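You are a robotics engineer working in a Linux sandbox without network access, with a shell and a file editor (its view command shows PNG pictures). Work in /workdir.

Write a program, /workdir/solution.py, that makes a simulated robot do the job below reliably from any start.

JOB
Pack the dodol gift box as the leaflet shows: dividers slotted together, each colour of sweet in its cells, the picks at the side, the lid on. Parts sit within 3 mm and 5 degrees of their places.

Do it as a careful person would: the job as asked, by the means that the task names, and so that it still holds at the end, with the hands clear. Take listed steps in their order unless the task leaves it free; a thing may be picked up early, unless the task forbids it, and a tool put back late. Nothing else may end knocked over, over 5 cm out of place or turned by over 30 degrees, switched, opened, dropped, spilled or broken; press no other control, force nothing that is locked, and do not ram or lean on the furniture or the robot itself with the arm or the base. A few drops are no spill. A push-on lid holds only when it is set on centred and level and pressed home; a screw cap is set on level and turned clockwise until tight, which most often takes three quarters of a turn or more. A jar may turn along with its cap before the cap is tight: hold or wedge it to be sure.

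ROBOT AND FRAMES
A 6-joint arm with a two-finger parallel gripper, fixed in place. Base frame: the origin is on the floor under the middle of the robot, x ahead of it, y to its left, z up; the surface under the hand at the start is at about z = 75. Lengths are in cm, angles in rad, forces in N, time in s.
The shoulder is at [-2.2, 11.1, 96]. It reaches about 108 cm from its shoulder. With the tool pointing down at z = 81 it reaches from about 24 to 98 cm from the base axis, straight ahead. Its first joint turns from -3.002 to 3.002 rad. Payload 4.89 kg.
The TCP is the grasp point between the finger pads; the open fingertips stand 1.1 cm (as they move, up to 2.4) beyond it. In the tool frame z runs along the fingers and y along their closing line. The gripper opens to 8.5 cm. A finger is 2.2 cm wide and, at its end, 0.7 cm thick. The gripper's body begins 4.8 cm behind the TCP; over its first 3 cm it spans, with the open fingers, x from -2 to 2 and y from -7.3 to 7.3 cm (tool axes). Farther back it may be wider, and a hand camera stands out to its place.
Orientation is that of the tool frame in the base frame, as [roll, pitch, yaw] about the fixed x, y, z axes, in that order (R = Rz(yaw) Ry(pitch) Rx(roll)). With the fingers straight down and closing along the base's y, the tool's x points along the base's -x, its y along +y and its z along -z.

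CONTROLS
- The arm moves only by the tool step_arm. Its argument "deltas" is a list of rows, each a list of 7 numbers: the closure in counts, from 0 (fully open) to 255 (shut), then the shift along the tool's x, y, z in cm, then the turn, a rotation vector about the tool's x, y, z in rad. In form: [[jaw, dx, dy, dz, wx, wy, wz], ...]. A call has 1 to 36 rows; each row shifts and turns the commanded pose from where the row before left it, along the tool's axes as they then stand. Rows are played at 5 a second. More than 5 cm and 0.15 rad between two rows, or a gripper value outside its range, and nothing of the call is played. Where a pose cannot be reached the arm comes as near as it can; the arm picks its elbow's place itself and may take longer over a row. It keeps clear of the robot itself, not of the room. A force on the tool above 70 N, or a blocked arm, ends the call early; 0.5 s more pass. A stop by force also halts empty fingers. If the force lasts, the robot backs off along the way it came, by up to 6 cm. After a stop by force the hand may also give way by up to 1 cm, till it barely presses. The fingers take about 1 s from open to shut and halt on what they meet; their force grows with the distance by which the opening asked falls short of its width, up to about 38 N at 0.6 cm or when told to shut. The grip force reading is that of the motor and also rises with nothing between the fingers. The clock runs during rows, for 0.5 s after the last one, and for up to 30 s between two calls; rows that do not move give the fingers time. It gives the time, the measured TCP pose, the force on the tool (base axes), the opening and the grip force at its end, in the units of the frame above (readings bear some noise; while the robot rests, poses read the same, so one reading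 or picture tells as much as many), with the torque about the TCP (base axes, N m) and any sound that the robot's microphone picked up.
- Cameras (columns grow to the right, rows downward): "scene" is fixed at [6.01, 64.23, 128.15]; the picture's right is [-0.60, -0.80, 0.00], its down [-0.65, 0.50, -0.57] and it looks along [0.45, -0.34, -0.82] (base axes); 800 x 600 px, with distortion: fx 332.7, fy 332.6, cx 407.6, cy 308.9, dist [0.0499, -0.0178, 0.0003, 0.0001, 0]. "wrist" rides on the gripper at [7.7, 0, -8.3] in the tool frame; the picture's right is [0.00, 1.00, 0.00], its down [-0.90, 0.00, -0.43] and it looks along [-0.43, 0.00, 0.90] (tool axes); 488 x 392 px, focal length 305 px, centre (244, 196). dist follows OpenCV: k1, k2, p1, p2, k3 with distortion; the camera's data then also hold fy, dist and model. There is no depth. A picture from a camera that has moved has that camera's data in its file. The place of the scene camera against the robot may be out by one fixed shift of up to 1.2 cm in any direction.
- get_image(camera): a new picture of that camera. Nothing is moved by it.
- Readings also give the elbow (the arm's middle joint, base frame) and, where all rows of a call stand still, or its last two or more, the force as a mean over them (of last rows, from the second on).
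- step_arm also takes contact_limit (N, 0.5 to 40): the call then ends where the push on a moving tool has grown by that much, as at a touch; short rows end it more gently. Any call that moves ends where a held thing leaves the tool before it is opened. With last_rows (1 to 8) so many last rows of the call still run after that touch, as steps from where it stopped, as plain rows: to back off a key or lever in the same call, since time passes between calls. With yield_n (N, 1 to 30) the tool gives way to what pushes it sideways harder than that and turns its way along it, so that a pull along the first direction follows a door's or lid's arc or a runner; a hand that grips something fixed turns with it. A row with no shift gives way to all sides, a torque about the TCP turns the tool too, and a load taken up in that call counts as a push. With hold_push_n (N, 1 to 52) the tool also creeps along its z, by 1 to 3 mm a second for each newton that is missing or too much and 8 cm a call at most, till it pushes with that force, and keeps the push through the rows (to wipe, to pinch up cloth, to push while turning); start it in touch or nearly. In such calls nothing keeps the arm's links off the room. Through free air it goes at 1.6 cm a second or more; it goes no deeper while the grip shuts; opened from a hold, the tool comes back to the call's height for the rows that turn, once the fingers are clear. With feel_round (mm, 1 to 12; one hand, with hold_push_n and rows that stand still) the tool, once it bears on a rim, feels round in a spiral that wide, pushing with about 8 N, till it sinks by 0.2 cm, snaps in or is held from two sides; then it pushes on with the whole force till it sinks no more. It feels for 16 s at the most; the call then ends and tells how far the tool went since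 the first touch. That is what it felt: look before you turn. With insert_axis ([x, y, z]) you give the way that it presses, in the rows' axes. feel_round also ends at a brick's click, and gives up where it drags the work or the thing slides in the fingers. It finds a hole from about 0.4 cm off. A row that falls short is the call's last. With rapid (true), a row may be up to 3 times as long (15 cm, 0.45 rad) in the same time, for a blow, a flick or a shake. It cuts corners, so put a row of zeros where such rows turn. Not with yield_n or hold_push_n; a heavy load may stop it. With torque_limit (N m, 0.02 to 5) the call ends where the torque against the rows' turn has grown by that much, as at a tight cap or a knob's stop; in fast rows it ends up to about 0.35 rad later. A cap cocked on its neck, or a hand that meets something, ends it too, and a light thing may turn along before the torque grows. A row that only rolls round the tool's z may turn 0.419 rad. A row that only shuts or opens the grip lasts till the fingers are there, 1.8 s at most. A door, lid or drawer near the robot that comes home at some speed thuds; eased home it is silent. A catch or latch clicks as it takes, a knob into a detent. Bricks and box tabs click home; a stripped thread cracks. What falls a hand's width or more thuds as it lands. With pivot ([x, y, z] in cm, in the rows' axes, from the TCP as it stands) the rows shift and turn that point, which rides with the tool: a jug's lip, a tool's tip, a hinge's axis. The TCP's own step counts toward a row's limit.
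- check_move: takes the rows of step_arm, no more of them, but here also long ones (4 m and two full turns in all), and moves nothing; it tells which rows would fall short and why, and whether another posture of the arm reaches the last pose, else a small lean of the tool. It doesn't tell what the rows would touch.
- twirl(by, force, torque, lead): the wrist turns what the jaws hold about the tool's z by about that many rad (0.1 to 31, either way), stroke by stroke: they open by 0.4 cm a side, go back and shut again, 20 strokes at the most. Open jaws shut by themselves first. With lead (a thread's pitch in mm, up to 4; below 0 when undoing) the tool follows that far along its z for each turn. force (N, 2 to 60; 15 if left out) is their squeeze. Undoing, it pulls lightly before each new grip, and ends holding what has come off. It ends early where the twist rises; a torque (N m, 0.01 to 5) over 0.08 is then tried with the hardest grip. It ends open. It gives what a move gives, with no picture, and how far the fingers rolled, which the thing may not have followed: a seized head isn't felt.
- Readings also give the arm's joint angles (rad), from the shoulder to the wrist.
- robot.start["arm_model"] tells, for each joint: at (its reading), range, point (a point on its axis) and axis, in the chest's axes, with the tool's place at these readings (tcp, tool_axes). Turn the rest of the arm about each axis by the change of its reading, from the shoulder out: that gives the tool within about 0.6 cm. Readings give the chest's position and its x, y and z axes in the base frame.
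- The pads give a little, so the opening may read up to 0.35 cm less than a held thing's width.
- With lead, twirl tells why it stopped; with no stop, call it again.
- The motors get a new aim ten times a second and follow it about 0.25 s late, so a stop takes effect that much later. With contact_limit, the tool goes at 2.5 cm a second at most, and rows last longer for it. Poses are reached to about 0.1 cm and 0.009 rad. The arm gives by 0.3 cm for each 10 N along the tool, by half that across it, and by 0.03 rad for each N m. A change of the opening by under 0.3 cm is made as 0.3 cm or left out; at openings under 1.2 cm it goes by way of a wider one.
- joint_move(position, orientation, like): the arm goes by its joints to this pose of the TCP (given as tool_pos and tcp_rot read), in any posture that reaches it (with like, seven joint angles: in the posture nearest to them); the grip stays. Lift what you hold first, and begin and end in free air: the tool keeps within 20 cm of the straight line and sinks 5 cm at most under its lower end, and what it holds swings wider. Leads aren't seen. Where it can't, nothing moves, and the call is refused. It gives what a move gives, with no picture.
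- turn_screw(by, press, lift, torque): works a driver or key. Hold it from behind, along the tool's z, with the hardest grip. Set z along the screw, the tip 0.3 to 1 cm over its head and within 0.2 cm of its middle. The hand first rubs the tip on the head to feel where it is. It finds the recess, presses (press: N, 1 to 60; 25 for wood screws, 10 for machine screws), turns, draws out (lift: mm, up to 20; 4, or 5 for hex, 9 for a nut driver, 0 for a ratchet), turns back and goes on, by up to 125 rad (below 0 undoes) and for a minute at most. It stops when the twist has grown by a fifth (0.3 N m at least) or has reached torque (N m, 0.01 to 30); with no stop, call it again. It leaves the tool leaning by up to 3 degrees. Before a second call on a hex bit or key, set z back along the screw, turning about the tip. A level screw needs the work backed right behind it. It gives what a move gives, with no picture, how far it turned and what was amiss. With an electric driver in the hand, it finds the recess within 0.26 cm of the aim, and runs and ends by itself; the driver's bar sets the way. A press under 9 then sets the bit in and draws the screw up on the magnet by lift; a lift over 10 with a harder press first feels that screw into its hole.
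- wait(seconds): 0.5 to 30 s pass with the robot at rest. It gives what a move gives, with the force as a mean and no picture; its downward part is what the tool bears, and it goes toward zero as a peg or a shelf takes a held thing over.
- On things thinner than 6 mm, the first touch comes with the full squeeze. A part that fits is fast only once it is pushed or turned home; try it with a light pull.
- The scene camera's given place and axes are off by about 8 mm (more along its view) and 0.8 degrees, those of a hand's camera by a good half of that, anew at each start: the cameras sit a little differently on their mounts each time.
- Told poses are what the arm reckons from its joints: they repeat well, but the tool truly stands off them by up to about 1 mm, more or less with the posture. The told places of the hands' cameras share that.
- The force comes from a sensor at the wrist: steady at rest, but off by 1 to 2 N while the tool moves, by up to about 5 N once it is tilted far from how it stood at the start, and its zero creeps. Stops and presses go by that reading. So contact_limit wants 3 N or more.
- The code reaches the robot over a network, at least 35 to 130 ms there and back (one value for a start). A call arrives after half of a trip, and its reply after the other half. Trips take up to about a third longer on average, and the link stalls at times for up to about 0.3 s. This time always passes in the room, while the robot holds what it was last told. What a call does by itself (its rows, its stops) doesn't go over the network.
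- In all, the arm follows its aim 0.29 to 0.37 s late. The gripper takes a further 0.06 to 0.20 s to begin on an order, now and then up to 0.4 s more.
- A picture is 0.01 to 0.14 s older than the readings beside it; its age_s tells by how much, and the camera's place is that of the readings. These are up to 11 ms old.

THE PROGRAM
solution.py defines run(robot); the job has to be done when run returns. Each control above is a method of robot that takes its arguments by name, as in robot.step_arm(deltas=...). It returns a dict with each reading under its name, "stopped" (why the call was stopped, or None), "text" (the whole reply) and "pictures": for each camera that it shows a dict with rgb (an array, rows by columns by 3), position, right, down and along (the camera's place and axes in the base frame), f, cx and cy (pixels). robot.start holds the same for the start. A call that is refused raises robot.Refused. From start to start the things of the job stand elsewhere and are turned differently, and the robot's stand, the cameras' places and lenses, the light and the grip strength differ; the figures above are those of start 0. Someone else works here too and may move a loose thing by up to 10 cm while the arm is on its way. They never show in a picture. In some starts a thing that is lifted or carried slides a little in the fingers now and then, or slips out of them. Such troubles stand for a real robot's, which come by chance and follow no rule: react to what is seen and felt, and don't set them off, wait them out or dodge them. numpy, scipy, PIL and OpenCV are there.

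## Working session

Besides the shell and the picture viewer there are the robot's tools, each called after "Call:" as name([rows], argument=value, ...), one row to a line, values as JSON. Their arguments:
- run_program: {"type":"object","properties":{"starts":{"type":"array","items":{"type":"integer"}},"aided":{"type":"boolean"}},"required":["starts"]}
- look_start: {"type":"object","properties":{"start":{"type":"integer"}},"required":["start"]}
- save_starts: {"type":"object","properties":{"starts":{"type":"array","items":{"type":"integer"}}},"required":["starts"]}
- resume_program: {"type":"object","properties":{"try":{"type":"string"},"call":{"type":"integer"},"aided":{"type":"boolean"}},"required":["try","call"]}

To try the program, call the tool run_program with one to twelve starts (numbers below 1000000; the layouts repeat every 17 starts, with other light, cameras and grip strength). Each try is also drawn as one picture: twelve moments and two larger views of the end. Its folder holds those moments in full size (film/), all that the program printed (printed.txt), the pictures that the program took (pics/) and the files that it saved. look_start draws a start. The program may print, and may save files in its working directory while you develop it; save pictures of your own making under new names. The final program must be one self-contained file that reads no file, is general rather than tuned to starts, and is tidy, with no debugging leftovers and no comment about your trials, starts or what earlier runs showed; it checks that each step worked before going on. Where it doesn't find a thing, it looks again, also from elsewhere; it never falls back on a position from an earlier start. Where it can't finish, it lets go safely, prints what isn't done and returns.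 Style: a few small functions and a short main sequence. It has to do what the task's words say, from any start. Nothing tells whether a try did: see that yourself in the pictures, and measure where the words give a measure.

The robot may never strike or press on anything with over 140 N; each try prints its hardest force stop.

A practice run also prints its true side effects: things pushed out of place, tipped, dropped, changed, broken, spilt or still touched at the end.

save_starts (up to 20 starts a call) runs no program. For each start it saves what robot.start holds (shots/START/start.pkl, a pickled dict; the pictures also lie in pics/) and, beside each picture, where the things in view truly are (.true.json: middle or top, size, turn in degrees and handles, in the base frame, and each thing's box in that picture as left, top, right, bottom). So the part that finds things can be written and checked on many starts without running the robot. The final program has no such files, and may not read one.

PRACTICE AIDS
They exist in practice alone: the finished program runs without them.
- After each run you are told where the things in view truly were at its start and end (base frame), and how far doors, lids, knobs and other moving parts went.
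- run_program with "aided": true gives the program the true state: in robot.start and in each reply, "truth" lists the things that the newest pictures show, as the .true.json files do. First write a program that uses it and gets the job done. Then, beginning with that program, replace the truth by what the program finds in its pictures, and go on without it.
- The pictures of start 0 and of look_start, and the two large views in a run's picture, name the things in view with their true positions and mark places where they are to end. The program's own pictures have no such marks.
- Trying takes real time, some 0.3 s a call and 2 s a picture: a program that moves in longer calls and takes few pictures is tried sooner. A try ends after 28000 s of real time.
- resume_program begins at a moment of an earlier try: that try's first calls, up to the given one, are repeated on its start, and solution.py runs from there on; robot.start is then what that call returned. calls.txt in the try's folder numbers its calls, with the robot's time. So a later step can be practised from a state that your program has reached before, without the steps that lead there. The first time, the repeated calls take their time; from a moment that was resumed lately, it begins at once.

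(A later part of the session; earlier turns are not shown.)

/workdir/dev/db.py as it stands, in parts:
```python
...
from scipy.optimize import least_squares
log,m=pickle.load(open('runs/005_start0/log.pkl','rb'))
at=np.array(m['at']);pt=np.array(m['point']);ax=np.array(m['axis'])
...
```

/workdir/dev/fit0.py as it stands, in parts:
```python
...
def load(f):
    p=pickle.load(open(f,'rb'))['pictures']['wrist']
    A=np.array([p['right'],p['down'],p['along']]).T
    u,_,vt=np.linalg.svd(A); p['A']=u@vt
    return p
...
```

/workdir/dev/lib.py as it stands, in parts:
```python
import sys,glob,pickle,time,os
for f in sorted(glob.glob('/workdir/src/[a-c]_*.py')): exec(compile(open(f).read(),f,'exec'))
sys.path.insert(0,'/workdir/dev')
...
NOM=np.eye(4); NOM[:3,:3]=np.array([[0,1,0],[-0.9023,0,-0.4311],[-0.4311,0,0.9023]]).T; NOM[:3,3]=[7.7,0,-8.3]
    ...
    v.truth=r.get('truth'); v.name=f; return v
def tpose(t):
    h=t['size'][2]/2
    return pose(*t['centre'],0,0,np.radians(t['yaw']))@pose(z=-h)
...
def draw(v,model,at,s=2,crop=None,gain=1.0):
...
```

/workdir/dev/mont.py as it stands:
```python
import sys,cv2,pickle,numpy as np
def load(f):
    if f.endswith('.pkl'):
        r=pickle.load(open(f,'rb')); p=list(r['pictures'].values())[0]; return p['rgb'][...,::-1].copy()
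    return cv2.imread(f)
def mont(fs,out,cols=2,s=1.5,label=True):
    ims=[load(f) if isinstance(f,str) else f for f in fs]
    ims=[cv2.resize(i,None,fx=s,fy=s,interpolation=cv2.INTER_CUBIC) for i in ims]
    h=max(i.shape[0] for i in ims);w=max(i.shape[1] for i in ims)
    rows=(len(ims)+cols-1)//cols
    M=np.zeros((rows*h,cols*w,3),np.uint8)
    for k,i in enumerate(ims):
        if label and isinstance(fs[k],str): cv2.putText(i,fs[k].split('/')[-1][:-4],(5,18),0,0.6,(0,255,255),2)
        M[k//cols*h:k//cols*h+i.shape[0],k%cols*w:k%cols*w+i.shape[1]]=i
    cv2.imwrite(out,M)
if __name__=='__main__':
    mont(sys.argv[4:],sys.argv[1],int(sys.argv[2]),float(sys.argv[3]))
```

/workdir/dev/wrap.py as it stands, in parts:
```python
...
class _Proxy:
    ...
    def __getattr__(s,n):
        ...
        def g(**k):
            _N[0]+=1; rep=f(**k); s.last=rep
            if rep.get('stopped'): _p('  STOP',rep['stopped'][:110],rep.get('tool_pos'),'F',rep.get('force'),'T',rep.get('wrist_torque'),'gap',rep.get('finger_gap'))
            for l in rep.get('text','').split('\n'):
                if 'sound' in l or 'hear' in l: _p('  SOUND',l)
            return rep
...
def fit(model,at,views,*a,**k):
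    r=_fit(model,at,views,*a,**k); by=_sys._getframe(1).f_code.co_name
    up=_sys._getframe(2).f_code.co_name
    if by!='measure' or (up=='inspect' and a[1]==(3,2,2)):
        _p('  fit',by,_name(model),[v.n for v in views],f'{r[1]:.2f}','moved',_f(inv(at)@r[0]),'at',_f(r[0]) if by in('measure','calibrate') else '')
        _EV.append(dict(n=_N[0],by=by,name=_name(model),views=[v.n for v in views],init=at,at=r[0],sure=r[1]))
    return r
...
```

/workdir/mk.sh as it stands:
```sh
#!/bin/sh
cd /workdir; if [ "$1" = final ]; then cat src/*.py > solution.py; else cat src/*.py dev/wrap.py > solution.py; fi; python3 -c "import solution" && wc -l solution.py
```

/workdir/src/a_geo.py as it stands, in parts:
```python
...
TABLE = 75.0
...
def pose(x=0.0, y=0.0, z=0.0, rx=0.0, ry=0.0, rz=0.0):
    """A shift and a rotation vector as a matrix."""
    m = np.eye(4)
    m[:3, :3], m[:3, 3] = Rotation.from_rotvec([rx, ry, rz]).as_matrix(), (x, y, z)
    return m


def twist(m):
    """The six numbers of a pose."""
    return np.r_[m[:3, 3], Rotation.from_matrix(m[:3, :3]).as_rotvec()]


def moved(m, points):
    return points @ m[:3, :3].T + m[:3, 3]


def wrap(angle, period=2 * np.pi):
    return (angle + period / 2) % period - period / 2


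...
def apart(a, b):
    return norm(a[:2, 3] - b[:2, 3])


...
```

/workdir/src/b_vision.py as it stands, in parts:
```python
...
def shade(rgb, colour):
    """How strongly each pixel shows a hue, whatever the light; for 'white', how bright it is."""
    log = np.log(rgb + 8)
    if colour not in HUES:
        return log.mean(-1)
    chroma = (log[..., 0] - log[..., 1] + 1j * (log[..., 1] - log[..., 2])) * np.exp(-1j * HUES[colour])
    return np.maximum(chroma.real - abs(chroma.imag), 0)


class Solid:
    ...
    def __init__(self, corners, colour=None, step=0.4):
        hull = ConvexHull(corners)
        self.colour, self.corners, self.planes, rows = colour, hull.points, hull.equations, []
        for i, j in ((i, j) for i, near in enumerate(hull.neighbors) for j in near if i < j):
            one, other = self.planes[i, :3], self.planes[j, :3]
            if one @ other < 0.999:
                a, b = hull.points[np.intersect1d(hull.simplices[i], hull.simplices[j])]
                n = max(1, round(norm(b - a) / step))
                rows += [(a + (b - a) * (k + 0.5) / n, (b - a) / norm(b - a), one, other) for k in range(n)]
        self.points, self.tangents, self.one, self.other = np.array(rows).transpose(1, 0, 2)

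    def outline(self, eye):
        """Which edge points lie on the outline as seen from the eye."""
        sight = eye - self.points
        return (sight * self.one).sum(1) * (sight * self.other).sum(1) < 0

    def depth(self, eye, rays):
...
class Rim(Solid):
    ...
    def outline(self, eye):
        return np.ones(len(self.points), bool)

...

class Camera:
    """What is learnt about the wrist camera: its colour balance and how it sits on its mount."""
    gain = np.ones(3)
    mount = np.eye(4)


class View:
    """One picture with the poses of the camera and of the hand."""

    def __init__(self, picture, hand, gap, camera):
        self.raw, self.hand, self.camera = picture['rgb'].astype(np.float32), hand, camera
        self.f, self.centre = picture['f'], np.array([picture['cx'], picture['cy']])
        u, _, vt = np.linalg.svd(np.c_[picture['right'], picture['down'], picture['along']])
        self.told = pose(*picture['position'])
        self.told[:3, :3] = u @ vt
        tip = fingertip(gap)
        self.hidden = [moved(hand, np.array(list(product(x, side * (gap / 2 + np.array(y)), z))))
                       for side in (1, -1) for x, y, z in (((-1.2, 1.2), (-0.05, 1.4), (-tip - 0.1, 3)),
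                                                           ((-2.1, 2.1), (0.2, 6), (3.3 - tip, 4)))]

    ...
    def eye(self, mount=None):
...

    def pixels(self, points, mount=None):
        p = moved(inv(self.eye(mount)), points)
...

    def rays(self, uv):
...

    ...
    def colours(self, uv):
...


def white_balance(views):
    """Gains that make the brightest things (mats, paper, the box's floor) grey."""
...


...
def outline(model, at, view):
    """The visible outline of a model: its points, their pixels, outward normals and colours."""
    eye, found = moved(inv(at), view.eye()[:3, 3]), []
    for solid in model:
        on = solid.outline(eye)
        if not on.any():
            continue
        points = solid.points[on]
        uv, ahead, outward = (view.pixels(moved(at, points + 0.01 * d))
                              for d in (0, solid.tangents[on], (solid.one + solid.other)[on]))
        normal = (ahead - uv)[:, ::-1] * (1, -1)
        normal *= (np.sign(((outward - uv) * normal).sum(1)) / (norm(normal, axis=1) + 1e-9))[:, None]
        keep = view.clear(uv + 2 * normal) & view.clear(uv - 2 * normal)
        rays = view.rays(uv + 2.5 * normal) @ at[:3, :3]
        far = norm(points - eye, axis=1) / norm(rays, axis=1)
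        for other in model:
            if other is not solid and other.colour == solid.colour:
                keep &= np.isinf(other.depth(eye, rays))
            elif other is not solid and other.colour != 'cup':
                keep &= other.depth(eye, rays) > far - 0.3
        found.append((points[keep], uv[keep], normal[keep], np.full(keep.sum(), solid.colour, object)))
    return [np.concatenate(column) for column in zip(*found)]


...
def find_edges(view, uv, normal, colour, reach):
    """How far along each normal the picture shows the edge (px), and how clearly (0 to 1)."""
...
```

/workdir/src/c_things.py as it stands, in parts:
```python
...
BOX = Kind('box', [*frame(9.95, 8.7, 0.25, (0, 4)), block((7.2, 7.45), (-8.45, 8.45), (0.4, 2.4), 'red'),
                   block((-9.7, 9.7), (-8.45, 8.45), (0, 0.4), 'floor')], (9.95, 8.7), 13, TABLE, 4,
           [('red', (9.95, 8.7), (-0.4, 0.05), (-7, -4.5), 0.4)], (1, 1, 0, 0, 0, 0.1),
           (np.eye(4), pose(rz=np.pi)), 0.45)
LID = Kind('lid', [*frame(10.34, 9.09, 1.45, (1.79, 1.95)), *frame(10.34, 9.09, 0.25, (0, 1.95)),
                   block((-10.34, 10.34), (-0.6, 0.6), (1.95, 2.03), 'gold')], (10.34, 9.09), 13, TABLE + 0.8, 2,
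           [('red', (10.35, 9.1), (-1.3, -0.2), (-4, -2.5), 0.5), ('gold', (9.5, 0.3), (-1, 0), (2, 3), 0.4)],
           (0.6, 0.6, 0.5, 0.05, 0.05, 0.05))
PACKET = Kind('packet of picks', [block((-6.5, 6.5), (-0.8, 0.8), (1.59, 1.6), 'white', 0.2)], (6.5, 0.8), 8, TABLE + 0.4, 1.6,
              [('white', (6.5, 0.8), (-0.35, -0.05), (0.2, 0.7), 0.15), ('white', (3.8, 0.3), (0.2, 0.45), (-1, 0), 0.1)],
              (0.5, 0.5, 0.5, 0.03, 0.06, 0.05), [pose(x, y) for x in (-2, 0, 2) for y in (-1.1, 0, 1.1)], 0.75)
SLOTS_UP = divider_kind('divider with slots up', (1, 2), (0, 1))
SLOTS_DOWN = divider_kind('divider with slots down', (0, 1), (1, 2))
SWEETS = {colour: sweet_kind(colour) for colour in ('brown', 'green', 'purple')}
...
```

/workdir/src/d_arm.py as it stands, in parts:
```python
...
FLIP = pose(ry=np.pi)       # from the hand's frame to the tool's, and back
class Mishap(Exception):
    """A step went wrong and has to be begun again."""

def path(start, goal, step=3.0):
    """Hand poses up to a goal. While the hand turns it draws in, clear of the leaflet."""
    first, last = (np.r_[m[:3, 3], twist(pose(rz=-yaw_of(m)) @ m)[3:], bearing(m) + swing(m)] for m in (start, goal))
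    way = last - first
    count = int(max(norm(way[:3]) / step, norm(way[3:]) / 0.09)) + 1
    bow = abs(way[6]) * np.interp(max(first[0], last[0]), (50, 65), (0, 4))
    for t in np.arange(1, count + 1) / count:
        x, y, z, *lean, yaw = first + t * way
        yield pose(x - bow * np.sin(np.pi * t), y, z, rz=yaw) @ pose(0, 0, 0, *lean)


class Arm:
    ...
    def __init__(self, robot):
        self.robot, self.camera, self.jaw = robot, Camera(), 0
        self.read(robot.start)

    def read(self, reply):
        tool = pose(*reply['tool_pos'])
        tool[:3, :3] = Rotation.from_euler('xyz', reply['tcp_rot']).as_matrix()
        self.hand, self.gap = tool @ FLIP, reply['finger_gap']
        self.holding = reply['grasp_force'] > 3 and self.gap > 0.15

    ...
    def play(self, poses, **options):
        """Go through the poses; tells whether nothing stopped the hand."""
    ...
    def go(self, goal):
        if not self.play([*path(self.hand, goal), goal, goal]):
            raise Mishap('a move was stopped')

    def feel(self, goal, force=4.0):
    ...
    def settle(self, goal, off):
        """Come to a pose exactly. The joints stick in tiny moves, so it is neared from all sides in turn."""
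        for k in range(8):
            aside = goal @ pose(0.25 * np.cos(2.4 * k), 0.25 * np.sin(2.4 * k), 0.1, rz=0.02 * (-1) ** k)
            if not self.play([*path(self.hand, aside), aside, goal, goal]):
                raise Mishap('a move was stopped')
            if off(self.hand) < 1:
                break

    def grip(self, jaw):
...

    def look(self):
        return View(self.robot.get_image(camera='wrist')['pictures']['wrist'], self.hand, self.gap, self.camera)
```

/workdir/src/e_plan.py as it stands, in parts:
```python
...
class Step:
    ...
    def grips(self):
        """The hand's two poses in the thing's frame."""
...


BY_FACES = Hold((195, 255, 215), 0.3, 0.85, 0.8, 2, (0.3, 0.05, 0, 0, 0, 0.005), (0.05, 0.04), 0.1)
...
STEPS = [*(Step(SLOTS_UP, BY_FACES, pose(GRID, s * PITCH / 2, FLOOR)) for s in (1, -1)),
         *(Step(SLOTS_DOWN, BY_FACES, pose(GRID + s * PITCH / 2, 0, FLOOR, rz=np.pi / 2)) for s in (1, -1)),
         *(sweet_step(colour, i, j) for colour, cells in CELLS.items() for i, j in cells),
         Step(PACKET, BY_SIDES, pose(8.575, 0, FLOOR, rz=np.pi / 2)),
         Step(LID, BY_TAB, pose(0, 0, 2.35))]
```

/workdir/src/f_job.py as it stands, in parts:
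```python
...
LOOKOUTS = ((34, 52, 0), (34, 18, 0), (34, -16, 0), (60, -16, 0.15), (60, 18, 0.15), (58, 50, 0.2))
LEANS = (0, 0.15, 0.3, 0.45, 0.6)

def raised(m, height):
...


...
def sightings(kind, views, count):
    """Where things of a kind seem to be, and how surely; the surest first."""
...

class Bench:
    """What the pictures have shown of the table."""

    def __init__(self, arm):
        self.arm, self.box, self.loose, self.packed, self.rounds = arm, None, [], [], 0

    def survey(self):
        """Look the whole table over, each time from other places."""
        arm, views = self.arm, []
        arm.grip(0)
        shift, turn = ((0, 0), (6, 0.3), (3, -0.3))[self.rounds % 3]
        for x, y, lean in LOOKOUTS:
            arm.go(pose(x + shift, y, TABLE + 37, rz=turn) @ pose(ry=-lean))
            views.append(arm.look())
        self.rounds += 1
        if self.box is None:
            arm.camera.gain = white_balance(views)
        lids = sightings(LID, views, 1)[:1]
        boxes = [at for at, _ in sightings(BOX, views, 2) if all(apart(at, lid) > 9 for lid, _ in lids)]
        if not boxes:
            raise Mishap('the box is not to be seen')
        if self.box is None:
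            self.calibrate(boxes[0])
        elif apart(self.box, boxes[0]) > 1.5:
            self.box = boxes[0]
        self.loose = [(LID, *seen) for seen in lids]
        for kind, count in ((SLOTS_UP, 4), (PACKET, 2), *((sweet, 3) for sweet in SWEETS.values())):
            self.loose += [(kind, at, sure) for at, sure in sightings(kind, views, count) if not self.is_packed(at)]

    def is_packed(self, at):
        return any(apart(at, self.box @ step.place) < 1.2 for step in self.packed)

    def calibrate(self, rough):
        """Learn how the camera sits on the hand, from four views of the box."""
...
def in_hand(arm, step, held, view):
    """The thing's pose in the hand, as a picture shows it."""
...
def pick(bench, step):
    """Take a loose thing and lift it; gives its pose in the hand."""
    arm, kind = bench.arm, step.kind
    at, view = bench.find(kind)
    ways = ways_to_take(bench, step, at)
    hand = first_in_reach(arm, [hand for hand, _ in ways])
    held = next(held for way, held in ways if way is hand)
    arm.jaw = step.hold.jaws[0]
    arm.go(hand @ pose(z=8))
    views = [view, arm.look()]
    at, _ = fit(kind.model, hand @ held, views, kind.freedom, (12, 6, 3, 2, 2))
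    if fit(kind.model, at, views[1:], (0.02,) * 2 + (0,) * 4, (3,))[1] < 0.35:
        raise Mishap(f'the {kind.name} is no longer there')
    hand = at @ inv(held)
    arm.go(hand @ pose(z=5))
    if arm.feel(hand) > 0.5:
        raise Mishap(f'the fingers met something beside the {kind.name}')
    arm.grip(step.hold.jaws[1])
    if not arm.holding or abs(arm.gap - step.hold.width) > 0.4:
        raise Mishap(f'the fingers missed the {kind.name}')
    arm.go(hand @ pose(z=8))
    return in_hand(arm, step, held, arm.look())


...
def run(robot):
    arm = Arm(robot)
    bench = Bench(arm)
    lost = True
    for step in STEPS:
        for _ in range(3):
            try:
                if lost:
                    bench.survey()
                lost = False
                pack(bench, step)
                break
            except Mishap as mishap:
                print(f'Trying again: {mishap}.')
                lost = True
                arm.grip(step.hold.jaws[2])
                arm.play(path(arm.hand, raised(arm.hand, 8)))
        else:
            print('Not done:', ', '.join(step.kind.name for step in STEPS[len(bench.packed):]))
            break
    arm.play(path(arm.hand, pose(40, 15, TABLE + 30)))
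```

```bash
cd /workdir && cut -c1-170 runs/011_start0/log.txt | grep -v "fit measure" | tail -n +121 | grep -v -E "settle|track_box" | head -60; grep survey runs/011_start0/log.txt | tail -1
```

```text
[232] pack DONE divider with slots down ===========
[239]   fit pick brown sweet [236, 239] 0.64 moved (0.03 -0.02 0.01 | -0.4 -1.2 -1.1) at 
[239]   fit pick brown sweet [239] 0.59 moved (0.00 -0.01 0.00 | 0.0 -0.0 -0.0) at 
[241] feel short 0.13 z 4.11 F [0.7, 0.6, 0.2]
[242] grip 152 gap 3.81 14.3N
[243]   STOP stopped in row 4: the held thing left the tool; the commanded pose is now the measured one [51.29, -10.14, 87.26] F [0.8, 0.7, -1.5] T [-0.12, 0.14, -0.01] g
[243] MISHAP in pick a move was stopped
[258] survey lid 67,-15 0.89; divider 67,-17 0.62; packet  37,-2 1.00; packet  57,2 0.72; brown s 74,52 0.68; brown s 52,-10 0.66; brown s 64,52 0.65; brown s 67,-25 0.40
[265]   fit pick brown sweet [262, 265] 0.65 moved (-0.00 0.01 -0.01 | 0.8 -0.0 -0.5) at 
[265]   fit pick brown sweet [265] 0.59 moved (0.00 -0.00 0.00 | 0.0 0.0 -0.0) at 
[267] feel short 0.06 z 4.24 F [1.0, 0.2, -0.8]
[268] grip 152 gap 3.78 13.5N
[270]   fit in_hand brown sweet [270] 0.54 moved (0.09 -0.01 0.04 | -0.2 -0.1 0.3) at 
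[270] pick brown sweet held (0.38 -0.06 -3.39 | -0.2 0.2 -134.7)
[271]   STOP stopped in row 19: the held thing left the tool; the commanded pose is now the measured one [60.29, 13.56, 85.99] F [0.7, 0.3, -0.9] T [-0.06, 0.11, 0.0] gap
[271] MISHAP in pack a move was stopped
[286] survey lid 67,-15 0.91; divider 67,-13 0.58; packet  37,-2 1.00; packet  61,4 0.71; packet  87,21 0.63; brown s 64,52 0.68; brown s 74,52 0.66; brown s 66,-7 0.40; 
[293]   fit pick brown sweet [290, 293] 0.62 moved (-0.01 0.02 -0.02 | 0.0 0.1 0.0) at 
[293]   fit pick brown sweet [293] 0.58 moved (-0.01 0.01 0.00 | 0.0 0.0 -0.0) at 
[295] feel short 0.10 z 4.11 F [0.9, -0.2, -0.8]
[296] grip 152 gap 3.78 13.7N
[298]   fit in_hand brown sweet [298] 0.54 moved (0.01 -0.02 0.09 | -0.8 0.1 -0.0) at 
[298] pick brown sweet held (0.43 0.00 -3.33 | -0.3 1.0 -135.0)
[300]   fit in_hand brown sweet [300] 0.55 moved (0.05 0.01 0.05 | -0.0 -0.7 0.3) at 
[303]   fit in_hand brown sweet [303] 0.60 moved (0.04 0.00 -0.02 | -0.2 -0.1 0.1) at 
[304] feel short 0.04 z 4.71 F [1.0, -0.4, -0.5]
[307]   fit check brown sweet [307] 0.72 moved (0.03 0.01 0.00 | 0.0 0.0 0.8) at 
[307] pack DONE brown sweet ===========
[314]   fit pick brown sweet [311, 314] 0.74 moved (-0.06 -0.05 0.11 | -0.0 0.3 -0.2) at 
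[314]   fit pick brown sweet [314] 0.71 moved (-0.00 0.00 0.00 | 0.0 0.0 0.0) at 
[316] feel short 0.07 z 4.30 F [0.7, -0.5, 0.2]
[317] grip 152 gap 3.81 14.7N
[319]   fit in_hand brown sweet [319] 0.59 moved (-0.02 -0.04 -0.06 | 0.1 1.0 1.0) at 
[319] pick brown sweet held (-0.04 0.02 -3.48 | 0.9 0.6 -89.0)
[321]   fit in_hand brown sweet [321] 0.72 moved (0.09 0.05 0.02 | -1.3 0.2 7.8) at 
[323]   fit in_hand brown sweet [323] 0.69 moved (0.01 0.02 0.00 | 0.7 -0.1 0.7) at 
[324] feel short 0.08 z 4.86 F [0.6, 0.7, -0.3]
[327]   fit check brown sweet [327] 0.75 moved (0.06 -0.00 0.00 | 0.0 0.0 2.3) at 
[327] pack DONE brown sweet ===========
[335] MISHAP in pick no brown sweet was found
[350] survey lid 67,-15 0.90; divider 67,-14 0.55; packet  37,-2 0.98; packet  61,4 0.71; brown s 67,-7 0.42; brown s 63,5 0.37; green s 72,39 0.70; green s 66,46 0.66; g
[358] MISHAP in pick no brown sweet was found
[373] survey lid 67,-15 0.90; divider 67,-13 0.61; packet  37,-2 1.00; packet  59,3 0.75; packet  57,13 0.69; brown s 55,11 0.43; brown s 67,-5 0.38; green s 72,39 0.67; 
[381] MISHAP in pick no brown sweet was found
[384] real 663
[373] survey lid 67,-15 0.90; divider 67,-13 0.61; packet  37,-2 1.00; packet  59,3 0.75; packet  57,13 0.69; brown s 55,11 0.43; brown s 67,-5 0.38; green s 72,39 0.67; green s 66,45 0.66; green s 39,-19 0.59; green s 104,27 0.51; purple  64,35 0.73; purple  70,26 0.72; purple  47,-29 0.64; purple  104,12 0.51 mount (0.48 0.14 -0.07 | -0.3 0.0 0.2)
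```

View /workdir/runs/011_start0/film.png

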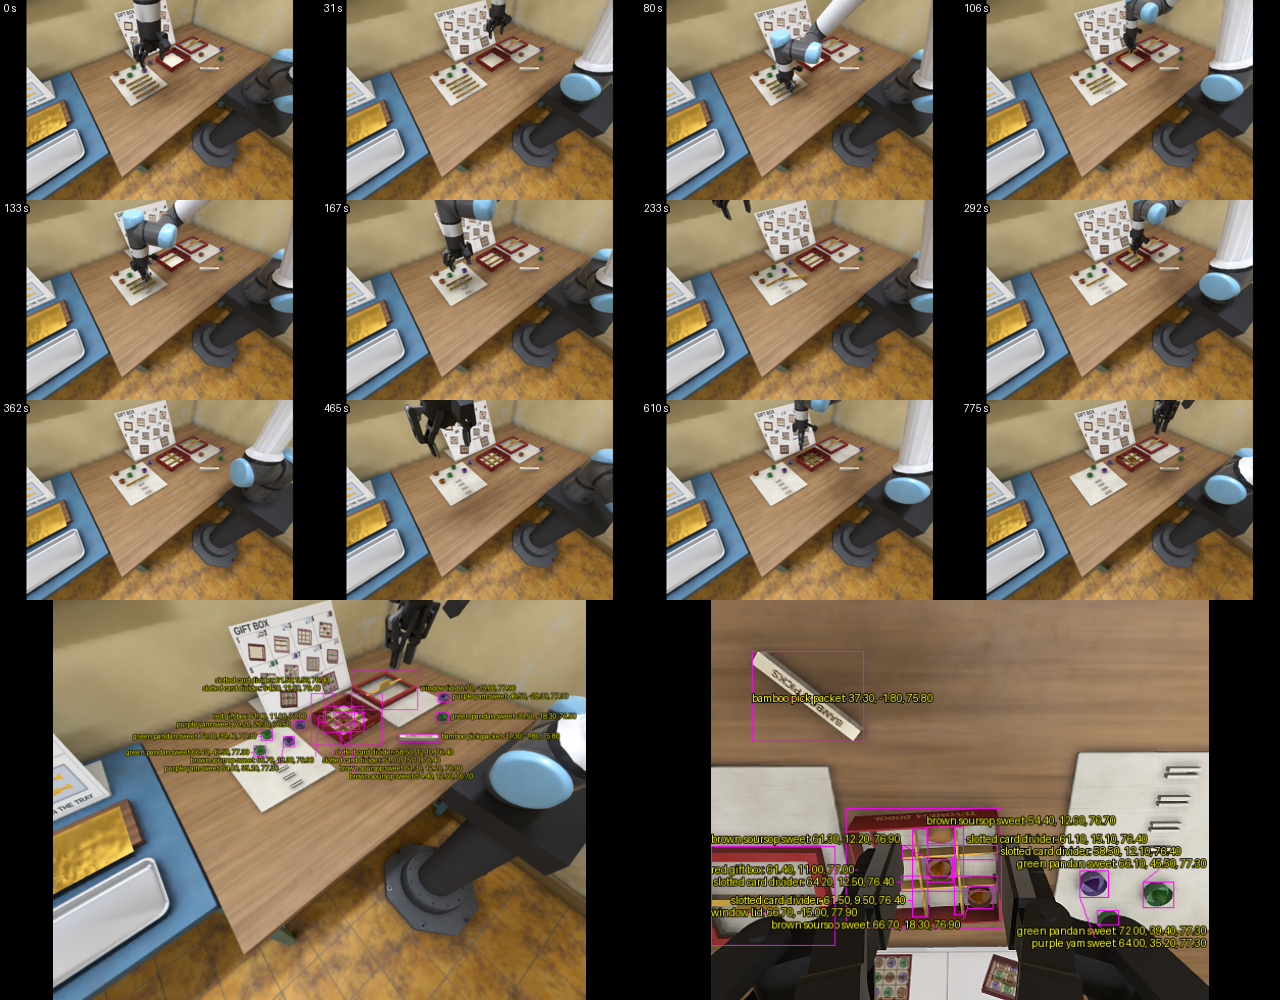

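```bash
cd /workdir
cd dev && sed -i "s#\[a-c\]_\*.py#[a-z]_*.py#" lib.py && cat > lg.py <<'E'
from lib import *
import json
KINDS={k.name:k for k in (BOX,LID,PACKET,SLOTS_UP,SLOTS_DOWN,*SWEETS.values())}
class Run:
    def __init__(s,d):
        s.d=glob.glob(f'/workdir/runs/{d}')[0]; L=pickle.load(open(s.d+'/log.pkl','rb')); s.V={v['n']:v for v in L['views']}; s.ev=L['ev']
        s.cam=Camera(); s.cam.mount,s.cam.gain=L['views'][-1]['mount'],L['views'][-1]['gain']
    def view(s,n):
        f=f'{s.d}/pics/{n:03d}_wrist'; p=json.load(open(f+'.json')); p['rgb']=cv2.imread(f+'.png')[...,::-1]
        v=View(p,s.V[n]['hand'],s.V[n]['gap'],s.cam); v.truth=s.V[n]['truth']; v.n=n; return v
    def fits(s,n,by=None): return [e for e in s.ev if e['n']==n and (by is None or e['by']==by)]
    def show(s,n,sc=1,crop=None,gain=1.0,by=None):
        v=s.view(n); im=draw(v,None,None,sc,gain=gain); at=None
        for e in s.fits(n,by):
            at=e['at']
            for u in outline(KINDS[e['name']].model,at,v)[1]: cv2.circle(im,tuple(np.round((u+.5)*sc-.5).astype(int).tolist()),1 if sc>1.5 else 0,(255,255,0),-1)
        if crop: im=im[int(crop[1]*sc):int(crop[3]*sc),int(crop[0]*sc):int(crop[2]*sc)].copy()
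        cv2.putText(im,str(n),(3,14),0,0.5,(0,255,255),1); return im
E
cat > t.py <<'E'
from lg import *
r=Run('011*')
print([t for t in r.V[330]['truth'] if 'brown' in t['name']] if 330 in r.V else '', [n for n in r.V if n>327])
print([[t for t in r.V[n]['truth'] if 'brown' in t['name'] and t['tilt']] for n in (307,327)])
ims=[r.show(n,3,(200,0,280,130),by='in_hand') for n in (122,124,128,130,138,142)]
ims+=[r.show(n,2,(175,180,295,375),1.4,by='in_hand') for n in (319,321,323)]
v=r.view(327); ims.append(draw(v,None,pose(54.4,12.6,75.4),3,40,1.4))
v=r.view(307); ims.append(draw(v,None,pose(54.4,12.6,75.4),3,40,1.4))
mont(ims,'../v.png',6,1)
E
rm -f ../v.png; python3 t.py
```

```text
 [331, 335, 340, 342, 344, 346, 348, 350, 354, 358, 363, 365, 367, 369, 371, 373, 377, 381]
[[{'name': 'brown soursop sweet', 'centre': [54.4, 12.6, 76.7], 'size': [3.8, 3.8, 3.0], 'yaw': 166.0, 'tilt': 141, 'foot_top_z': [74.1, 79.2]}], [{'name': 'brown soursop sweet', 'centre': [54.4, 12.6, 76.7], 'size': [3.8, 3.8, 3.0], 'yaw': 166.0, 'tilt': 141, 'foot_top_z': [74.1, 79.2]}]]Traceback (most recent call last):
  File "/workdir/dev/t.py", line 5, in <module>
    ims=[r.show(n,3,(200,0,280,130),by='in_hand') for n in (122,124,128,130,138,142)]
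         ~~~~~~^^^^^^^^^^^^^^^^^^^^^^^^^^^^^^^^^^
  File "/workdir/dev/lg.py", line 13, in show
    v=s.view(n); im=draw(v,None,None,sc,gain=gain); at=None
  File "/workdir/dev/lg.py", line 9, in view
    f=f'{s.d}/pics/{n:03d}_wrist'; p=json.load(open(f+'.json')); p['rgb']=cv2.imread(f+'.png')[...,::-1]
                                               ~~~~^^^^^^^^^^^
FileNotFoundError: [Errno 2] No such file or directory: '/workdir/runs/011_start0/pics/128_wrist.json'
```

View /workdir/v.png

```text
The path /workdir/v.png does not exist. Please provide a valid path.
```

```bash
cd /workdir && ls runs/011_start0/pics | grep png | tr '\n' ' ' | sed 's/_wrist.png//g'; ls runs/011_start0; cat runs/011_start0/printed.txt | tail -3
```

```text
000_scene.png 000 003 006 008 011 013 016 019 021 024 026 031 035 041 044 055 066 071 076 079 086 088 091 096 101 106 109 115 122 124 127 129 131 133 138 141 147 149 153 156 164 169 173 175 185 187 197 201 205 210 213 223 225 227 230 232 234 239 242 247 250 256 259 262 266 271 274 284 286 288 290 292 294 299 302 307 314 316 318 320 322 324 329 332 337 339 342 346 351 354 359 361 363 367 371 376 381 383 385 387 389 391 396 400 405 407 409 411 413 416 420 424 calls.txt
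film
film.png
log.pkl
log.txt
pics
printed.txt
solution.py
Trying again: no brown sweet was found.
Trying again: no brown sweet was found.
Not done: brown sweet, green sweet, green sweet, green sweet, purple sweet, purple sweet, purple sweet, packet of picks, lid
```

```bash
cd /workdir/dev && python3 - <<'E'
s=open('lg.py').read()
s=s.replace("        s.cam=Camera()","        fs=sorted(glob.glob(s.d+'/pics/*_wrist.png'),key=lambda f:int(os.path.basename(f).split('_')[0]))[1:]; s.F={n:f[:-4] for n,f in zip(s.V,fs)}\n        if len(fs)!=len(s.V): print('pics',len(fs),len(s.V))\n        s.cam=Camera()")
s=s.replace("f=f'{s.d}/pics/{n:03d}_wrist';","f=s.F[n];")
open('lg.py','w').write(s)
E
rm -f ../v.png; python3 t.py | cut -c1-100
```

```text
 [331, 335, 340, 342, 344, 346, 348, 350, 354, 358, 363, 365, 367, 369, 371, 373, 377, 381]
[[{'name': 'brown soursop sweet', 'centre': [54.4, 12.6, 76.7], 'size': [3.8, 3.8, 3.0], 'yaw': 166.
```

View /workdir/v.png

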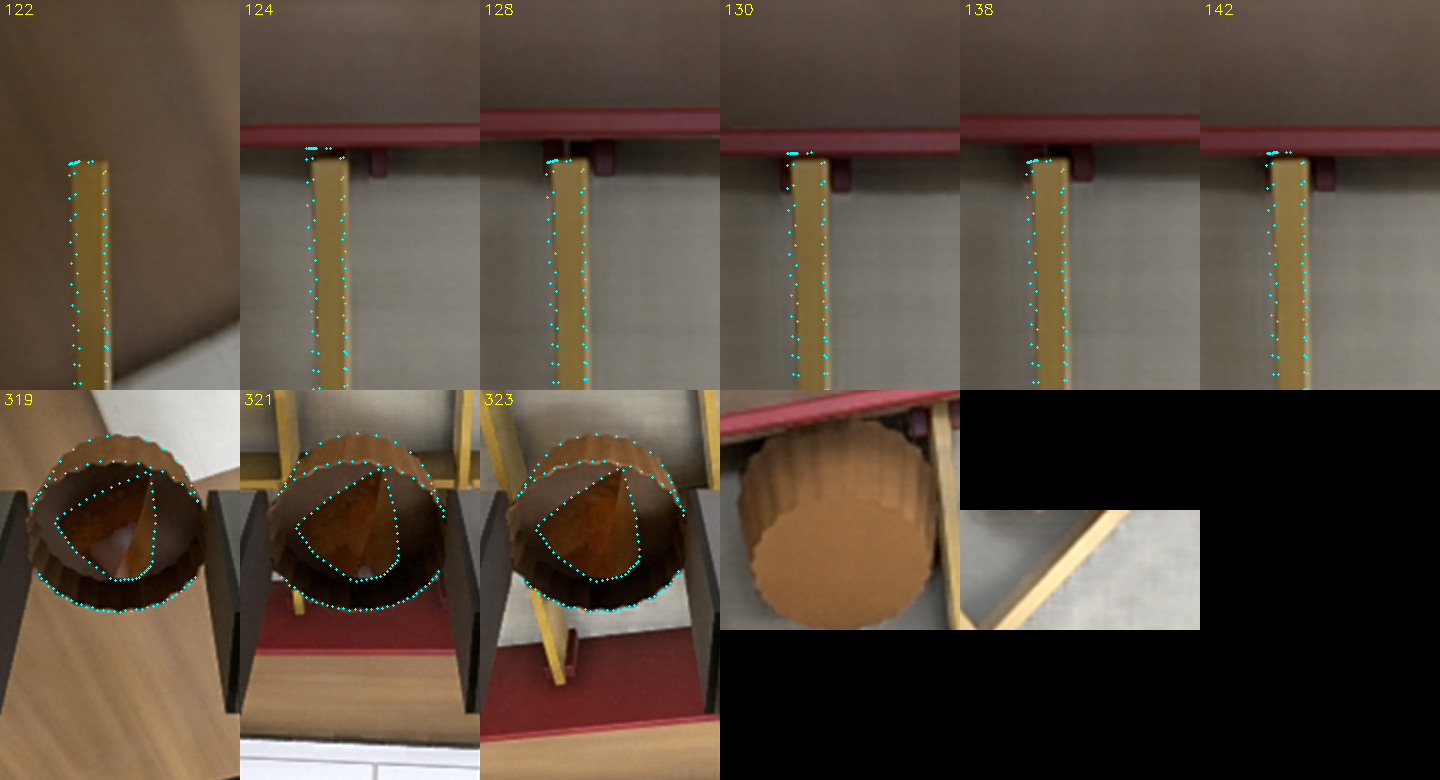

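```bash
cd /workdir/dev && cat > t.py <<'E'
from lg import *
r=Run('011*')
v=r.view(124); e=r.fits(124,'in_hand')[0]; k=KINDS[e['name']]
for at in (e['init'],e['at']):
    p,uv,n,c=outline(k.model,at,v); o,w=find_edges(v,uv,n,c,3)
    for side in (1,-1):
        for z in (0,1,2):
            for name,rng in (('near',(-9,0)),('far',(0,9))):
                m=(n[:,0]*side>0.8)&(abs(p[:,2]-z)<.05)&(p[:,0]>rng[0])&(p[:,0]<rng[1])
                if m.any(): print(side,z,name,m.sum(),o[m].mean().round(2),o[m].std().round(2),w[m].mean().round(2))
    print(len(p))
print(np.round(v.colours(np.array([[[x,90] for x in range(220,242)]]))[0]).astype(int).T)
print(v.pixels(moved(e['init'],np.array([[-7,y,z] for y in (-.15,.15) for z in (0,2)]))))
E
python3 t.py
```

```text
1 0 near 31 -2.9 0.67 0.98
1 1 near 31 -2.4 0.65 0.98
-1 1 near 29 3.52 0.51 0.89
-1 2 near 28 2.15 0.49 0.92
141
1 0 near 31 -0.28 0.71 0.99
1 1 near 31 0.44 0.65 0.97
-1 1 near 28 0.6 0.24 0.93
-1 2 near 28 -1.17 0.29 0.95
-1 2 far 5 -0.16 0.05 1.0
143
[[117 117 120 121 118 108 121 124 125 125 126 127 126 125 135 152 138 123 120 120 121 123]
 [113 113 114 114 107  92 101 102 103 102 103 104 103 101 113 136 127 117 115 116 118 120]
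 [103 103 105 103  87  59  60  58  56  57  58  58  56  54  69 100 104 102 105 108 110 111]]
[[229.71   89.853]
 [227.078  97.799]
 [237.938  89.867]
 [236.896  97.815]]
```

```bash
cd /workdir && python3 - <<'E'
p='src/b_vision.py'; s=open(p).read()
s=s.replace("n = max(1, round(norm(b - a) / step))","n = max(round(norm(b - a) / step), min(4, int(norm(b - a) / 0.07) * (step < 0.25)), 1)")
s=s.replace('''        rays = view.rays(uv + 2.5 * normal) @ at[:3, :3]
        far = norm(points - eye, axis=1) / norm(rays, axis=1)
        for other in model:
            if other is not solid and other.colour == solid.colour:
                keep &= np.isinf(other.depth(eye, rays))
            elif other is not solid and other.colour != 'cup':
                keep &= other.depth(eye, rays) > far - 0.3
''','''        rays = view.rays(np.vstack([uv + 0.2 * normal, uv + 2.5 * normal])) @ at[:3, :3]
        far = norm(points - eye, axis=1) / norm(rays, axis=1).reshape(2, -1)
        for other in model:
            if other is not solid and other.colour != 'cup':
                depth = other.depth(eye, rays).reshape(2, -1)
                keep &= (np.isinf(depth) if other.colour == solid.colour else depth > far - 0.3).all(0)
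''')
s=s.replace('''    def __init__(self, picture, hand, gap, camera):
        self.raw, self.hand, self.camera = picture['rgb'].astype(np.float32), hand, camera
''','''    def __init__(self, picture, gap, camera):
        self.raw, self.camera = picture['rgb'].astype(np.float32), camera
''')
s=s.replace('''        u, _, vt = np.linalg.svd(np.c_[picture['right'], picture['down'], picture['along']])
        self.told = pose(*picture['position'])
        self.told[:3, :3] = u @ vt
''','''        self.told = told_pose(picture)
        self.hand = self.told @ camera.to_hand
''')
s=s.replace("[moved(hand, np.array(list(product(x, side","[moved(self.hand, np.array(list(product(x, side")
s=s.replace('''class Camera:
    """What is learnt about the wrist camera: its colour balance and how it sits on its mount."""
    gain = np.ones(3)
    mount = np.eye(4)
''','''def told_pose(picture):
    u, _, vt = np.linalg.svd(np.c_[picture['right'], picture['down'], picture['along']])
    m = pose(*picture['position'])
    m[:3, :3] = u @ vt
    return m


class Camera:
    """The wrist camera: where the hand is from it as told, its colour balance and how it truly sits on its mount."""

    def __init__(self, to_hand):
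        self.to_hand, self.gain, self.mount = to_hand, np.ones(3), np.eye(4)
''')
open(p,'w').write(s)
p='src/d_arm.py'; s=open(p).read()
s=s.replace('''        self.robot, self.camera, self.jaw = robot, Camera(), 0
        self.read(robot.start)
''','''        self.robot, self.jaw = robot, 0
        self.read(robot.start)
        self.camera = Camera(inv(told_pose(robot.start['pictures']['wrist'])) @ self.hand)
''')
s=s.replace('''        return View(self.robot.get_image(camera='wrist')['pictures']['wrist'], self.hand, self.gap, self.camera)
''','''        view = View(self.robot.get_image(camera='wrist')['pictures']['wrist'], self.gap, self.camera)
        self.hand = view.hand
        return view
''')
s=s.replace("def path(start, goal, step=3.0):","def path(start, goal, step):")
s=s.replace("norm(way[3:]) / 0.09)","norm(way[3:]) / min(0.09, 0.05 * step))")
s=s.replace('''        if not self.play([*path(self.hand, goal), goal, goal]):
            raise Mishap('a move was stopped')
''','''        """Move through free air, gently if something is held."""
        if not self.play([*path(self.hand, goal, 0.9 if self.holding else 3), goal, goal]):
            raise Mishap('a move was stopped')
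''')
s=s.replace("path(self.hand, aside)","path(self.hand, aside, 0.9)")
open(p,'w').write(s)
p='src/f_job.py'; s=open(p).read()
s=s.replace("path(arm.hand, raised(arm.hand, 8))","path(arm.hand, raised(arm.hand, 8), 3)").replace("pose(40, 15, TABLE + 30))","pose(40, 15, TABLE + 30), 3)")
a=s.index("    def survey(self):"); b=s.index("    def is_packed")
s=s[:a]+'''    def survey(self, kinds):
        """Look the whole table over, each time from other places."""
        arm, views = self.arm, []
        arm.grip(0)
        shift, turn = ((0, 0), (6, 0.3), (3, -0.3))[self.rounds % 3]
        self.rounds += 1
        for x, y, lean in LOOKOUTS:
            arm.go(pose(x + shift, y, TABLE + 37, rz=turn) @ pose(ry=-lean))
            views.append(arm.look())
        if self.box is None:
            arm.camera.gain = white_balance(views)
            self.calibrate(box_in(views))
        elif fit(BOX.model, self.box, views, BOX.freedom)[1] < 0.3:
            self.box = box_in(views)
        self.loose = [e for e in self.loose if e[0] not in kinds]
        self.loose += [(kind, at, sure) for kind in kinds for at, sure in sightings(kind, views, COUNTS[kind])
                       if not self.is_packed(at)]

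'''+s[b:]
s=s.replace('''class Bench:''','''def box_in(views):
    """The box, which is not to be mistaken for its lid."""
    lids = [at for at, sure in sightings(LID, views, 0) if sure > 0.7]
    for at, _ in sightings(BOX, views, 2):
        if all(apart(at, lid) > 9 for lid in lids):
            return at
    raise Mishap('the box is not to be seen')


class Bench:''')
s=s.replace("LEANS = (","COUNTS = {LID: 0, SLOTS_UP: 4, PACKET: 2, **{kind: 3 for kind in SWEETS.values()}}\nLEANS = (")
s=s.replace('''                if lost:
                    bench.survey()
''','''                if lost:
                    bench.survey([SLOTS_UP if step.kind is SLOTS_DOWN else step.kind] if bench.loose else COUNTS)
''')
s=s.replace('''            print('Not done:', ', '.join(step.kind.name for step in STEPS[len(bench.packed):]))
            break
''','''            print('Not done:', step.kind.name)
''')
open(p,'w').write(s)
p='dev/lib.py'; s=open(p).read()
a=s.index("def view("); b=s.index("def tpose")
s=s[:a]+'''_Camera=Camera
def Camera(): return _Camera(inv(NOM)@FLIP)
def view(f,cam,gap=None):
    r=pickle.load(open(f,'rb')); v=View(r['pictures']['wrist'],r['arm']['finger_gap'] if 'arm' in r else gap,cam)
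    v.truth=r.get('truth'); v.name=f; return v
'''+s[b:]
open(p,'w').write(s)
p='dev/lg.py'; s=open(p).read()
s=s.replace("View(p,s.V[n]['hand'],s.V[n]['gap'],s.cam)","View(p,s.V[n]['gap'],s.cam)")
open(p,'w').write(s)
p='dev/wrap.py'; s=open(p).read()
s=s.replace("rep.get('tool_pos'),'F'","'t',rep.get('time'),rep.get('tool_pos'),'F'").replace("rep['stopped'][:110]","rep['stopped'][:60]")
s=s.replace('''{a[0].robot.last["grasp_force"]}N\'''','''{a[0].robot.last["grasp_force"]}N t {a[0].robot.last["time"]} {a[0].robot.last["tool_pos"]}\'''')
open(p,'w').write(s)
E
cd dev && cat > t.py <<'E'
from lg import *
r=Run('011*')
for grp in ((33,35,44,53),(69,71,74,78),(122,124,128,130,138,142,146,148,157,159,168,172),(214,216,222,225,228)):
    out=[]
    for n in grp:
        v=r.view(n); k=KINDS[r.fits(n,'in_hand')[0]['name']]; nom=inv(STEPS[0].grips()[0])
        at,s=fit(k.model,v.hand@nom,[v],BY_FACES.slide,(24,12,6,3,2)); e=twist(inv(nom)@inv(v.hand)@at); out.append([e[0],e[1],np.degrees(e[5]),s])
    print(np.round(out,3).T)
E
python3 t.py
```

```text
[[ 0.112  0.108  0.105  0.099]
 [ 0.034  0.034  0.03   0.03 ]
 [-0.146 -0.137 -0.175 -0.185]
 [ 0.813  0.856  0.909  0.904]]
[[ 0.204  0.172  0.164  0.172]
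 [ 0.025  0.021  0.026  0.026]
 [-0.11  -0.189 -0.15  -0.161]
 [ 0.812  0.924  0.938  0.929]]
[[ 0.106 -0.023  0.081  0.014  0.083  0.009  0.077  0.014  0.075  0.017  0.004  0.007]
 [ 0.035  0.031  0.026  0.031  0.031  0.031  0.032  0.031  0.031  0.033  0.033  0.031]
 [-0.131 -0.094 -0.172 -0.151 -0.157 -0.157 -0.15  -0.164 -0.163 -0.153 -0.156 -0.171]
 [ 0.809  0.616  0.794  0.803  0.799  0.773  0.686  0.814  0.8    0.794  0.783  0.78 ]]
[[ 0.125  0.071  0.078  0.069  0.083]
 [-0.021  0.029  0.024  0.027  0.028]
 [-0.022 -0.083 -0.178 -0.164 -0.172]
 [ 0.66   0.819  0.777  0.823  0.793]]
```

```bash
cd /workdir && python3 - <<'E'
p='src/b_vision.py'; s=open(p).read()
s=s.replace('''        """Which edge points lie on the outline as seen from the eye."""
        sight = eye - self.points
        return (sight * self.one).sum(1) * (sight * self.other).sum(1) < 0
''','''        """Which edge points lie on the outline as seen from the eye, leaving out edges seen end on."""
        sight = eye - self.points
        aslant = abs((sight * self.tangents).sum(1)) < 0.97 * norm(sight, axis=1)
        return aslant & ((sight * self.one).sum(1) * (sight * self.other).sum(1) < 0)
''')
open(p,'w').write(s)
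p='src/f_job.py'; s=open(p).read()
s=s.replace('''    arm.go(hand @ pose(z=8))
    return in_hand(arm, step, held, arm.look())''','''    held = inv(arm.hand) @ at
    arm.go(hand @ pose(z=8))
    return in_hand(arm, step, held, arm.look())''')
s=s.replace("(0.02,) * 2 + (0,) * 4","(0.02,) * 2 + (0,) * 4")
open(p,'w').write(s)
E
cd dev; python3 t.py
```

```text
[[ 0.118  0.114  0.108  0.099]
 [ 0.034  0.033  0.029  0.03 ]
 [-0.156 -0.146 -0.183 -0.185]
 [ 0.798  0.837  0.9    0.894]]
[[ 0.208  0.163  0.159  0.163]
 [ 0.025  0.022  0.027  0.027]
 [-0.124 -0.18  -0.141 -0.154]
 [ 0.768  0.908  0.93   0.909]]
[[ 0.116  0.072  0.07   0.015  0.065  0.011 -0.007  0.014  0.056  0.018  0.002  0.01 ]
 [ 0.035  0.032  0.026  0.031  0.03   0.031  0.032  0.031  0.031  0.031  0.033  0.031]
 [-0.137 -0.089 -0.166 -0.151 -0.153 -0.156 -0.151 -0.16  -0.152 -0.161 -0.159 -0.175]
 [ 0.786  0.782  0.771  0.781  0.779  0.777  0.722  0.795  0.771  0.776  0.798  0.791]]
[[ 0.118  0.072  0.081  0.072  0.084]
 [-0.021  0.028  0.025  0.027  0.028]
 [-0.012 -0.086 -0.171 -0.167 -0.176]
 [ 0.641  0.814  0.814  0.804  0.79 ]]
```

```bash
cd /workdir/dev && cat > t.py <<'E'
from lg import *
r=Run('011*')
for n in (122,128,130):
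    v=r.view(n); k=SLOTS_DOWN; nom=inv(STEPS[0].grips()[0])
    at,s=fit(k.model,v.hand@nom,[v],BY_FACES.slide,(24,12,6,3,2))
    p,uv,nn,c=outline(k.model,at,v); o,w=find_edges(v,uv,nn,c,2)
    m=abs(nn[:,1])>0.5
    print(n); print(np.c_[p[m],uv[m],o[m],w[m]].round(2))
    print(np.round(v.colours(np.array([[[230,y] for y in range(46,59)]]))[0]).astype(int).T)
E
python3 t.py
```

```text
122
[[ -8.35  -0.11   0.   227.94  53.5    0.09   1.  ]
 [ -8.35  -0.04   0.   230.1   53.5    0.     1.  ]
 [ -8.35   0.04   0.   232.25  53.5   -0.11   1.  ]
 [ -8.35   0.11   0.   234.41  53.5   -0.05   0.69]]
[[ 84  82  82  82  82  82  83  91 105 114 114 116 116]
 [ 64  63  64  63  64  63  62  69  82  89  89  90  91]
 [ 45  45  45  43  44  41  37  34  38  40  38  40  41]]
128
[[ -8.35  -0.11   0.   227.78  52.05  -0.69   1.  ]
 [ -8.35  -0.04   0.   229.94  52.05  -0.04   1.  ]
 [ -8.35   0.04   0.   232.1   52.05   0.04   1.  ]
 [ -8.35   0.11   0.   234.27  52.05  -0.     1.  ]]
[[ 50  22  13  13  14  17  41  86 121 130 131 130 129]
 [ 30  10   5   6   6   6  25  66  99 108 108 107 107]
 [ 25   5   1   3   1   0   4  33  58  65  65  64  63]]
130
[[ -8.35  -0.11   1.   226.36  50.48   0.13   1.  ]
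 [ -8.35  -0.11   0.   227.81  50.27  -0.09   1.  ]
 [ -8.35  -0.04   0.   229.98  50.27  -0.09   1.  ]
 [ -8.35   0.04   0.   232.15  50.27  -0.06   1.  ]
 [ -8.35   0.11   0.   234.32  50.27   0.05   1.  ]]
[[ 93  92  91  91  76  59  49  88 120 128 127 127 127]
 [ 49  49  48  47  34  21  17  64  98 107 105 106 106]
 [ 52  53  53  52  33  14   0  31  58  64  63  65  63]]
```

```bash
cd /workdir && python3 - <<'E'
p='src/b_vision.py'; s=open(p).read()
s=s.replace('''    return np.maximum(chroma.real - abs(chroma.imag), 0)
''','''    lit = np.clip(rgb[..., 1] / 50 - 0.5, 0, 1) if colour == 'gold' else 1     # deep shadows look golden too
    return np.maximum(chroma.real - abs(chroma.imag), 0) * lit
''')
open(p,'w').write(s)
E
cd dev; cat > t12.py <<'E'
from lg import *
r=Run('011*')
for grp in ((33,35,44,53),(69,71,74,78),(122,124,128,130,138,142,146,148,157,159,168,172),(214,216,222,225,228)):
    out=[]
    for n in grp:
        v=r.view(n); k=KINDS[r.fits(n,'in_hand')[0]['name']]; nom=inv(STEPS[0].grips()[0])
        at,s=fit(k.model,v.hand@nom,[v],BY_FACES.slide,(24,12,6,3,2)); e=twist(inv(nom)@inv(v.hand)@at); out.append([e[0],e[1],np.degrees(e[5]),s])
    print(np.round(out,3).T)
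E
python3 t12.py; cd ..; ./mk.sh
```

```text
[[ 0.118  0.115  0.112  0.11 ]
 [ 0.034  0.035  0.029  0.03 ]
 [-0.156 -0.15  -0.192 -0.189]
 [ 0.788  0.827  0.895  0.882]]
[[ 0.208  0.163  0.158  0.169]
 [ 0.027  0.022  0.027  0.027]
 [-0.118 -0.179 -0.138 -0.151]
 [ 0.761  0.908  0.928  0.91 ]]
[[ 0.116  0.089  0.091  0.098  0.089  0.094  0.092  0.098  0.088  0.099  0.092  0.095]
 [ 0.034  0.032  0.03   0.034  0.032  0.033  0.035  0.034  0.031  0.034  0.035  0.034]
 [-0.148 -0.095 -0.158 -0.149 -0.15  -0.153 -0.139 -0.151 -0.155 -0.146 -0.148 -0.162]
 [ 0.801  0.787  0.772  0.782  0.781  0.789  0.779  0.783  0.787  0.792  0.784  0.795]]
[[ 0.117  0.075  0.081  0.074  0.084]
 [-0.02   0.029  0.028  0.028  0.028]
 [-0.01  -0.079 -0.158 -0.164 -0.173]
 [ 0.641  0.805  0.821  0.804  0.797]]
851 solution.py
```

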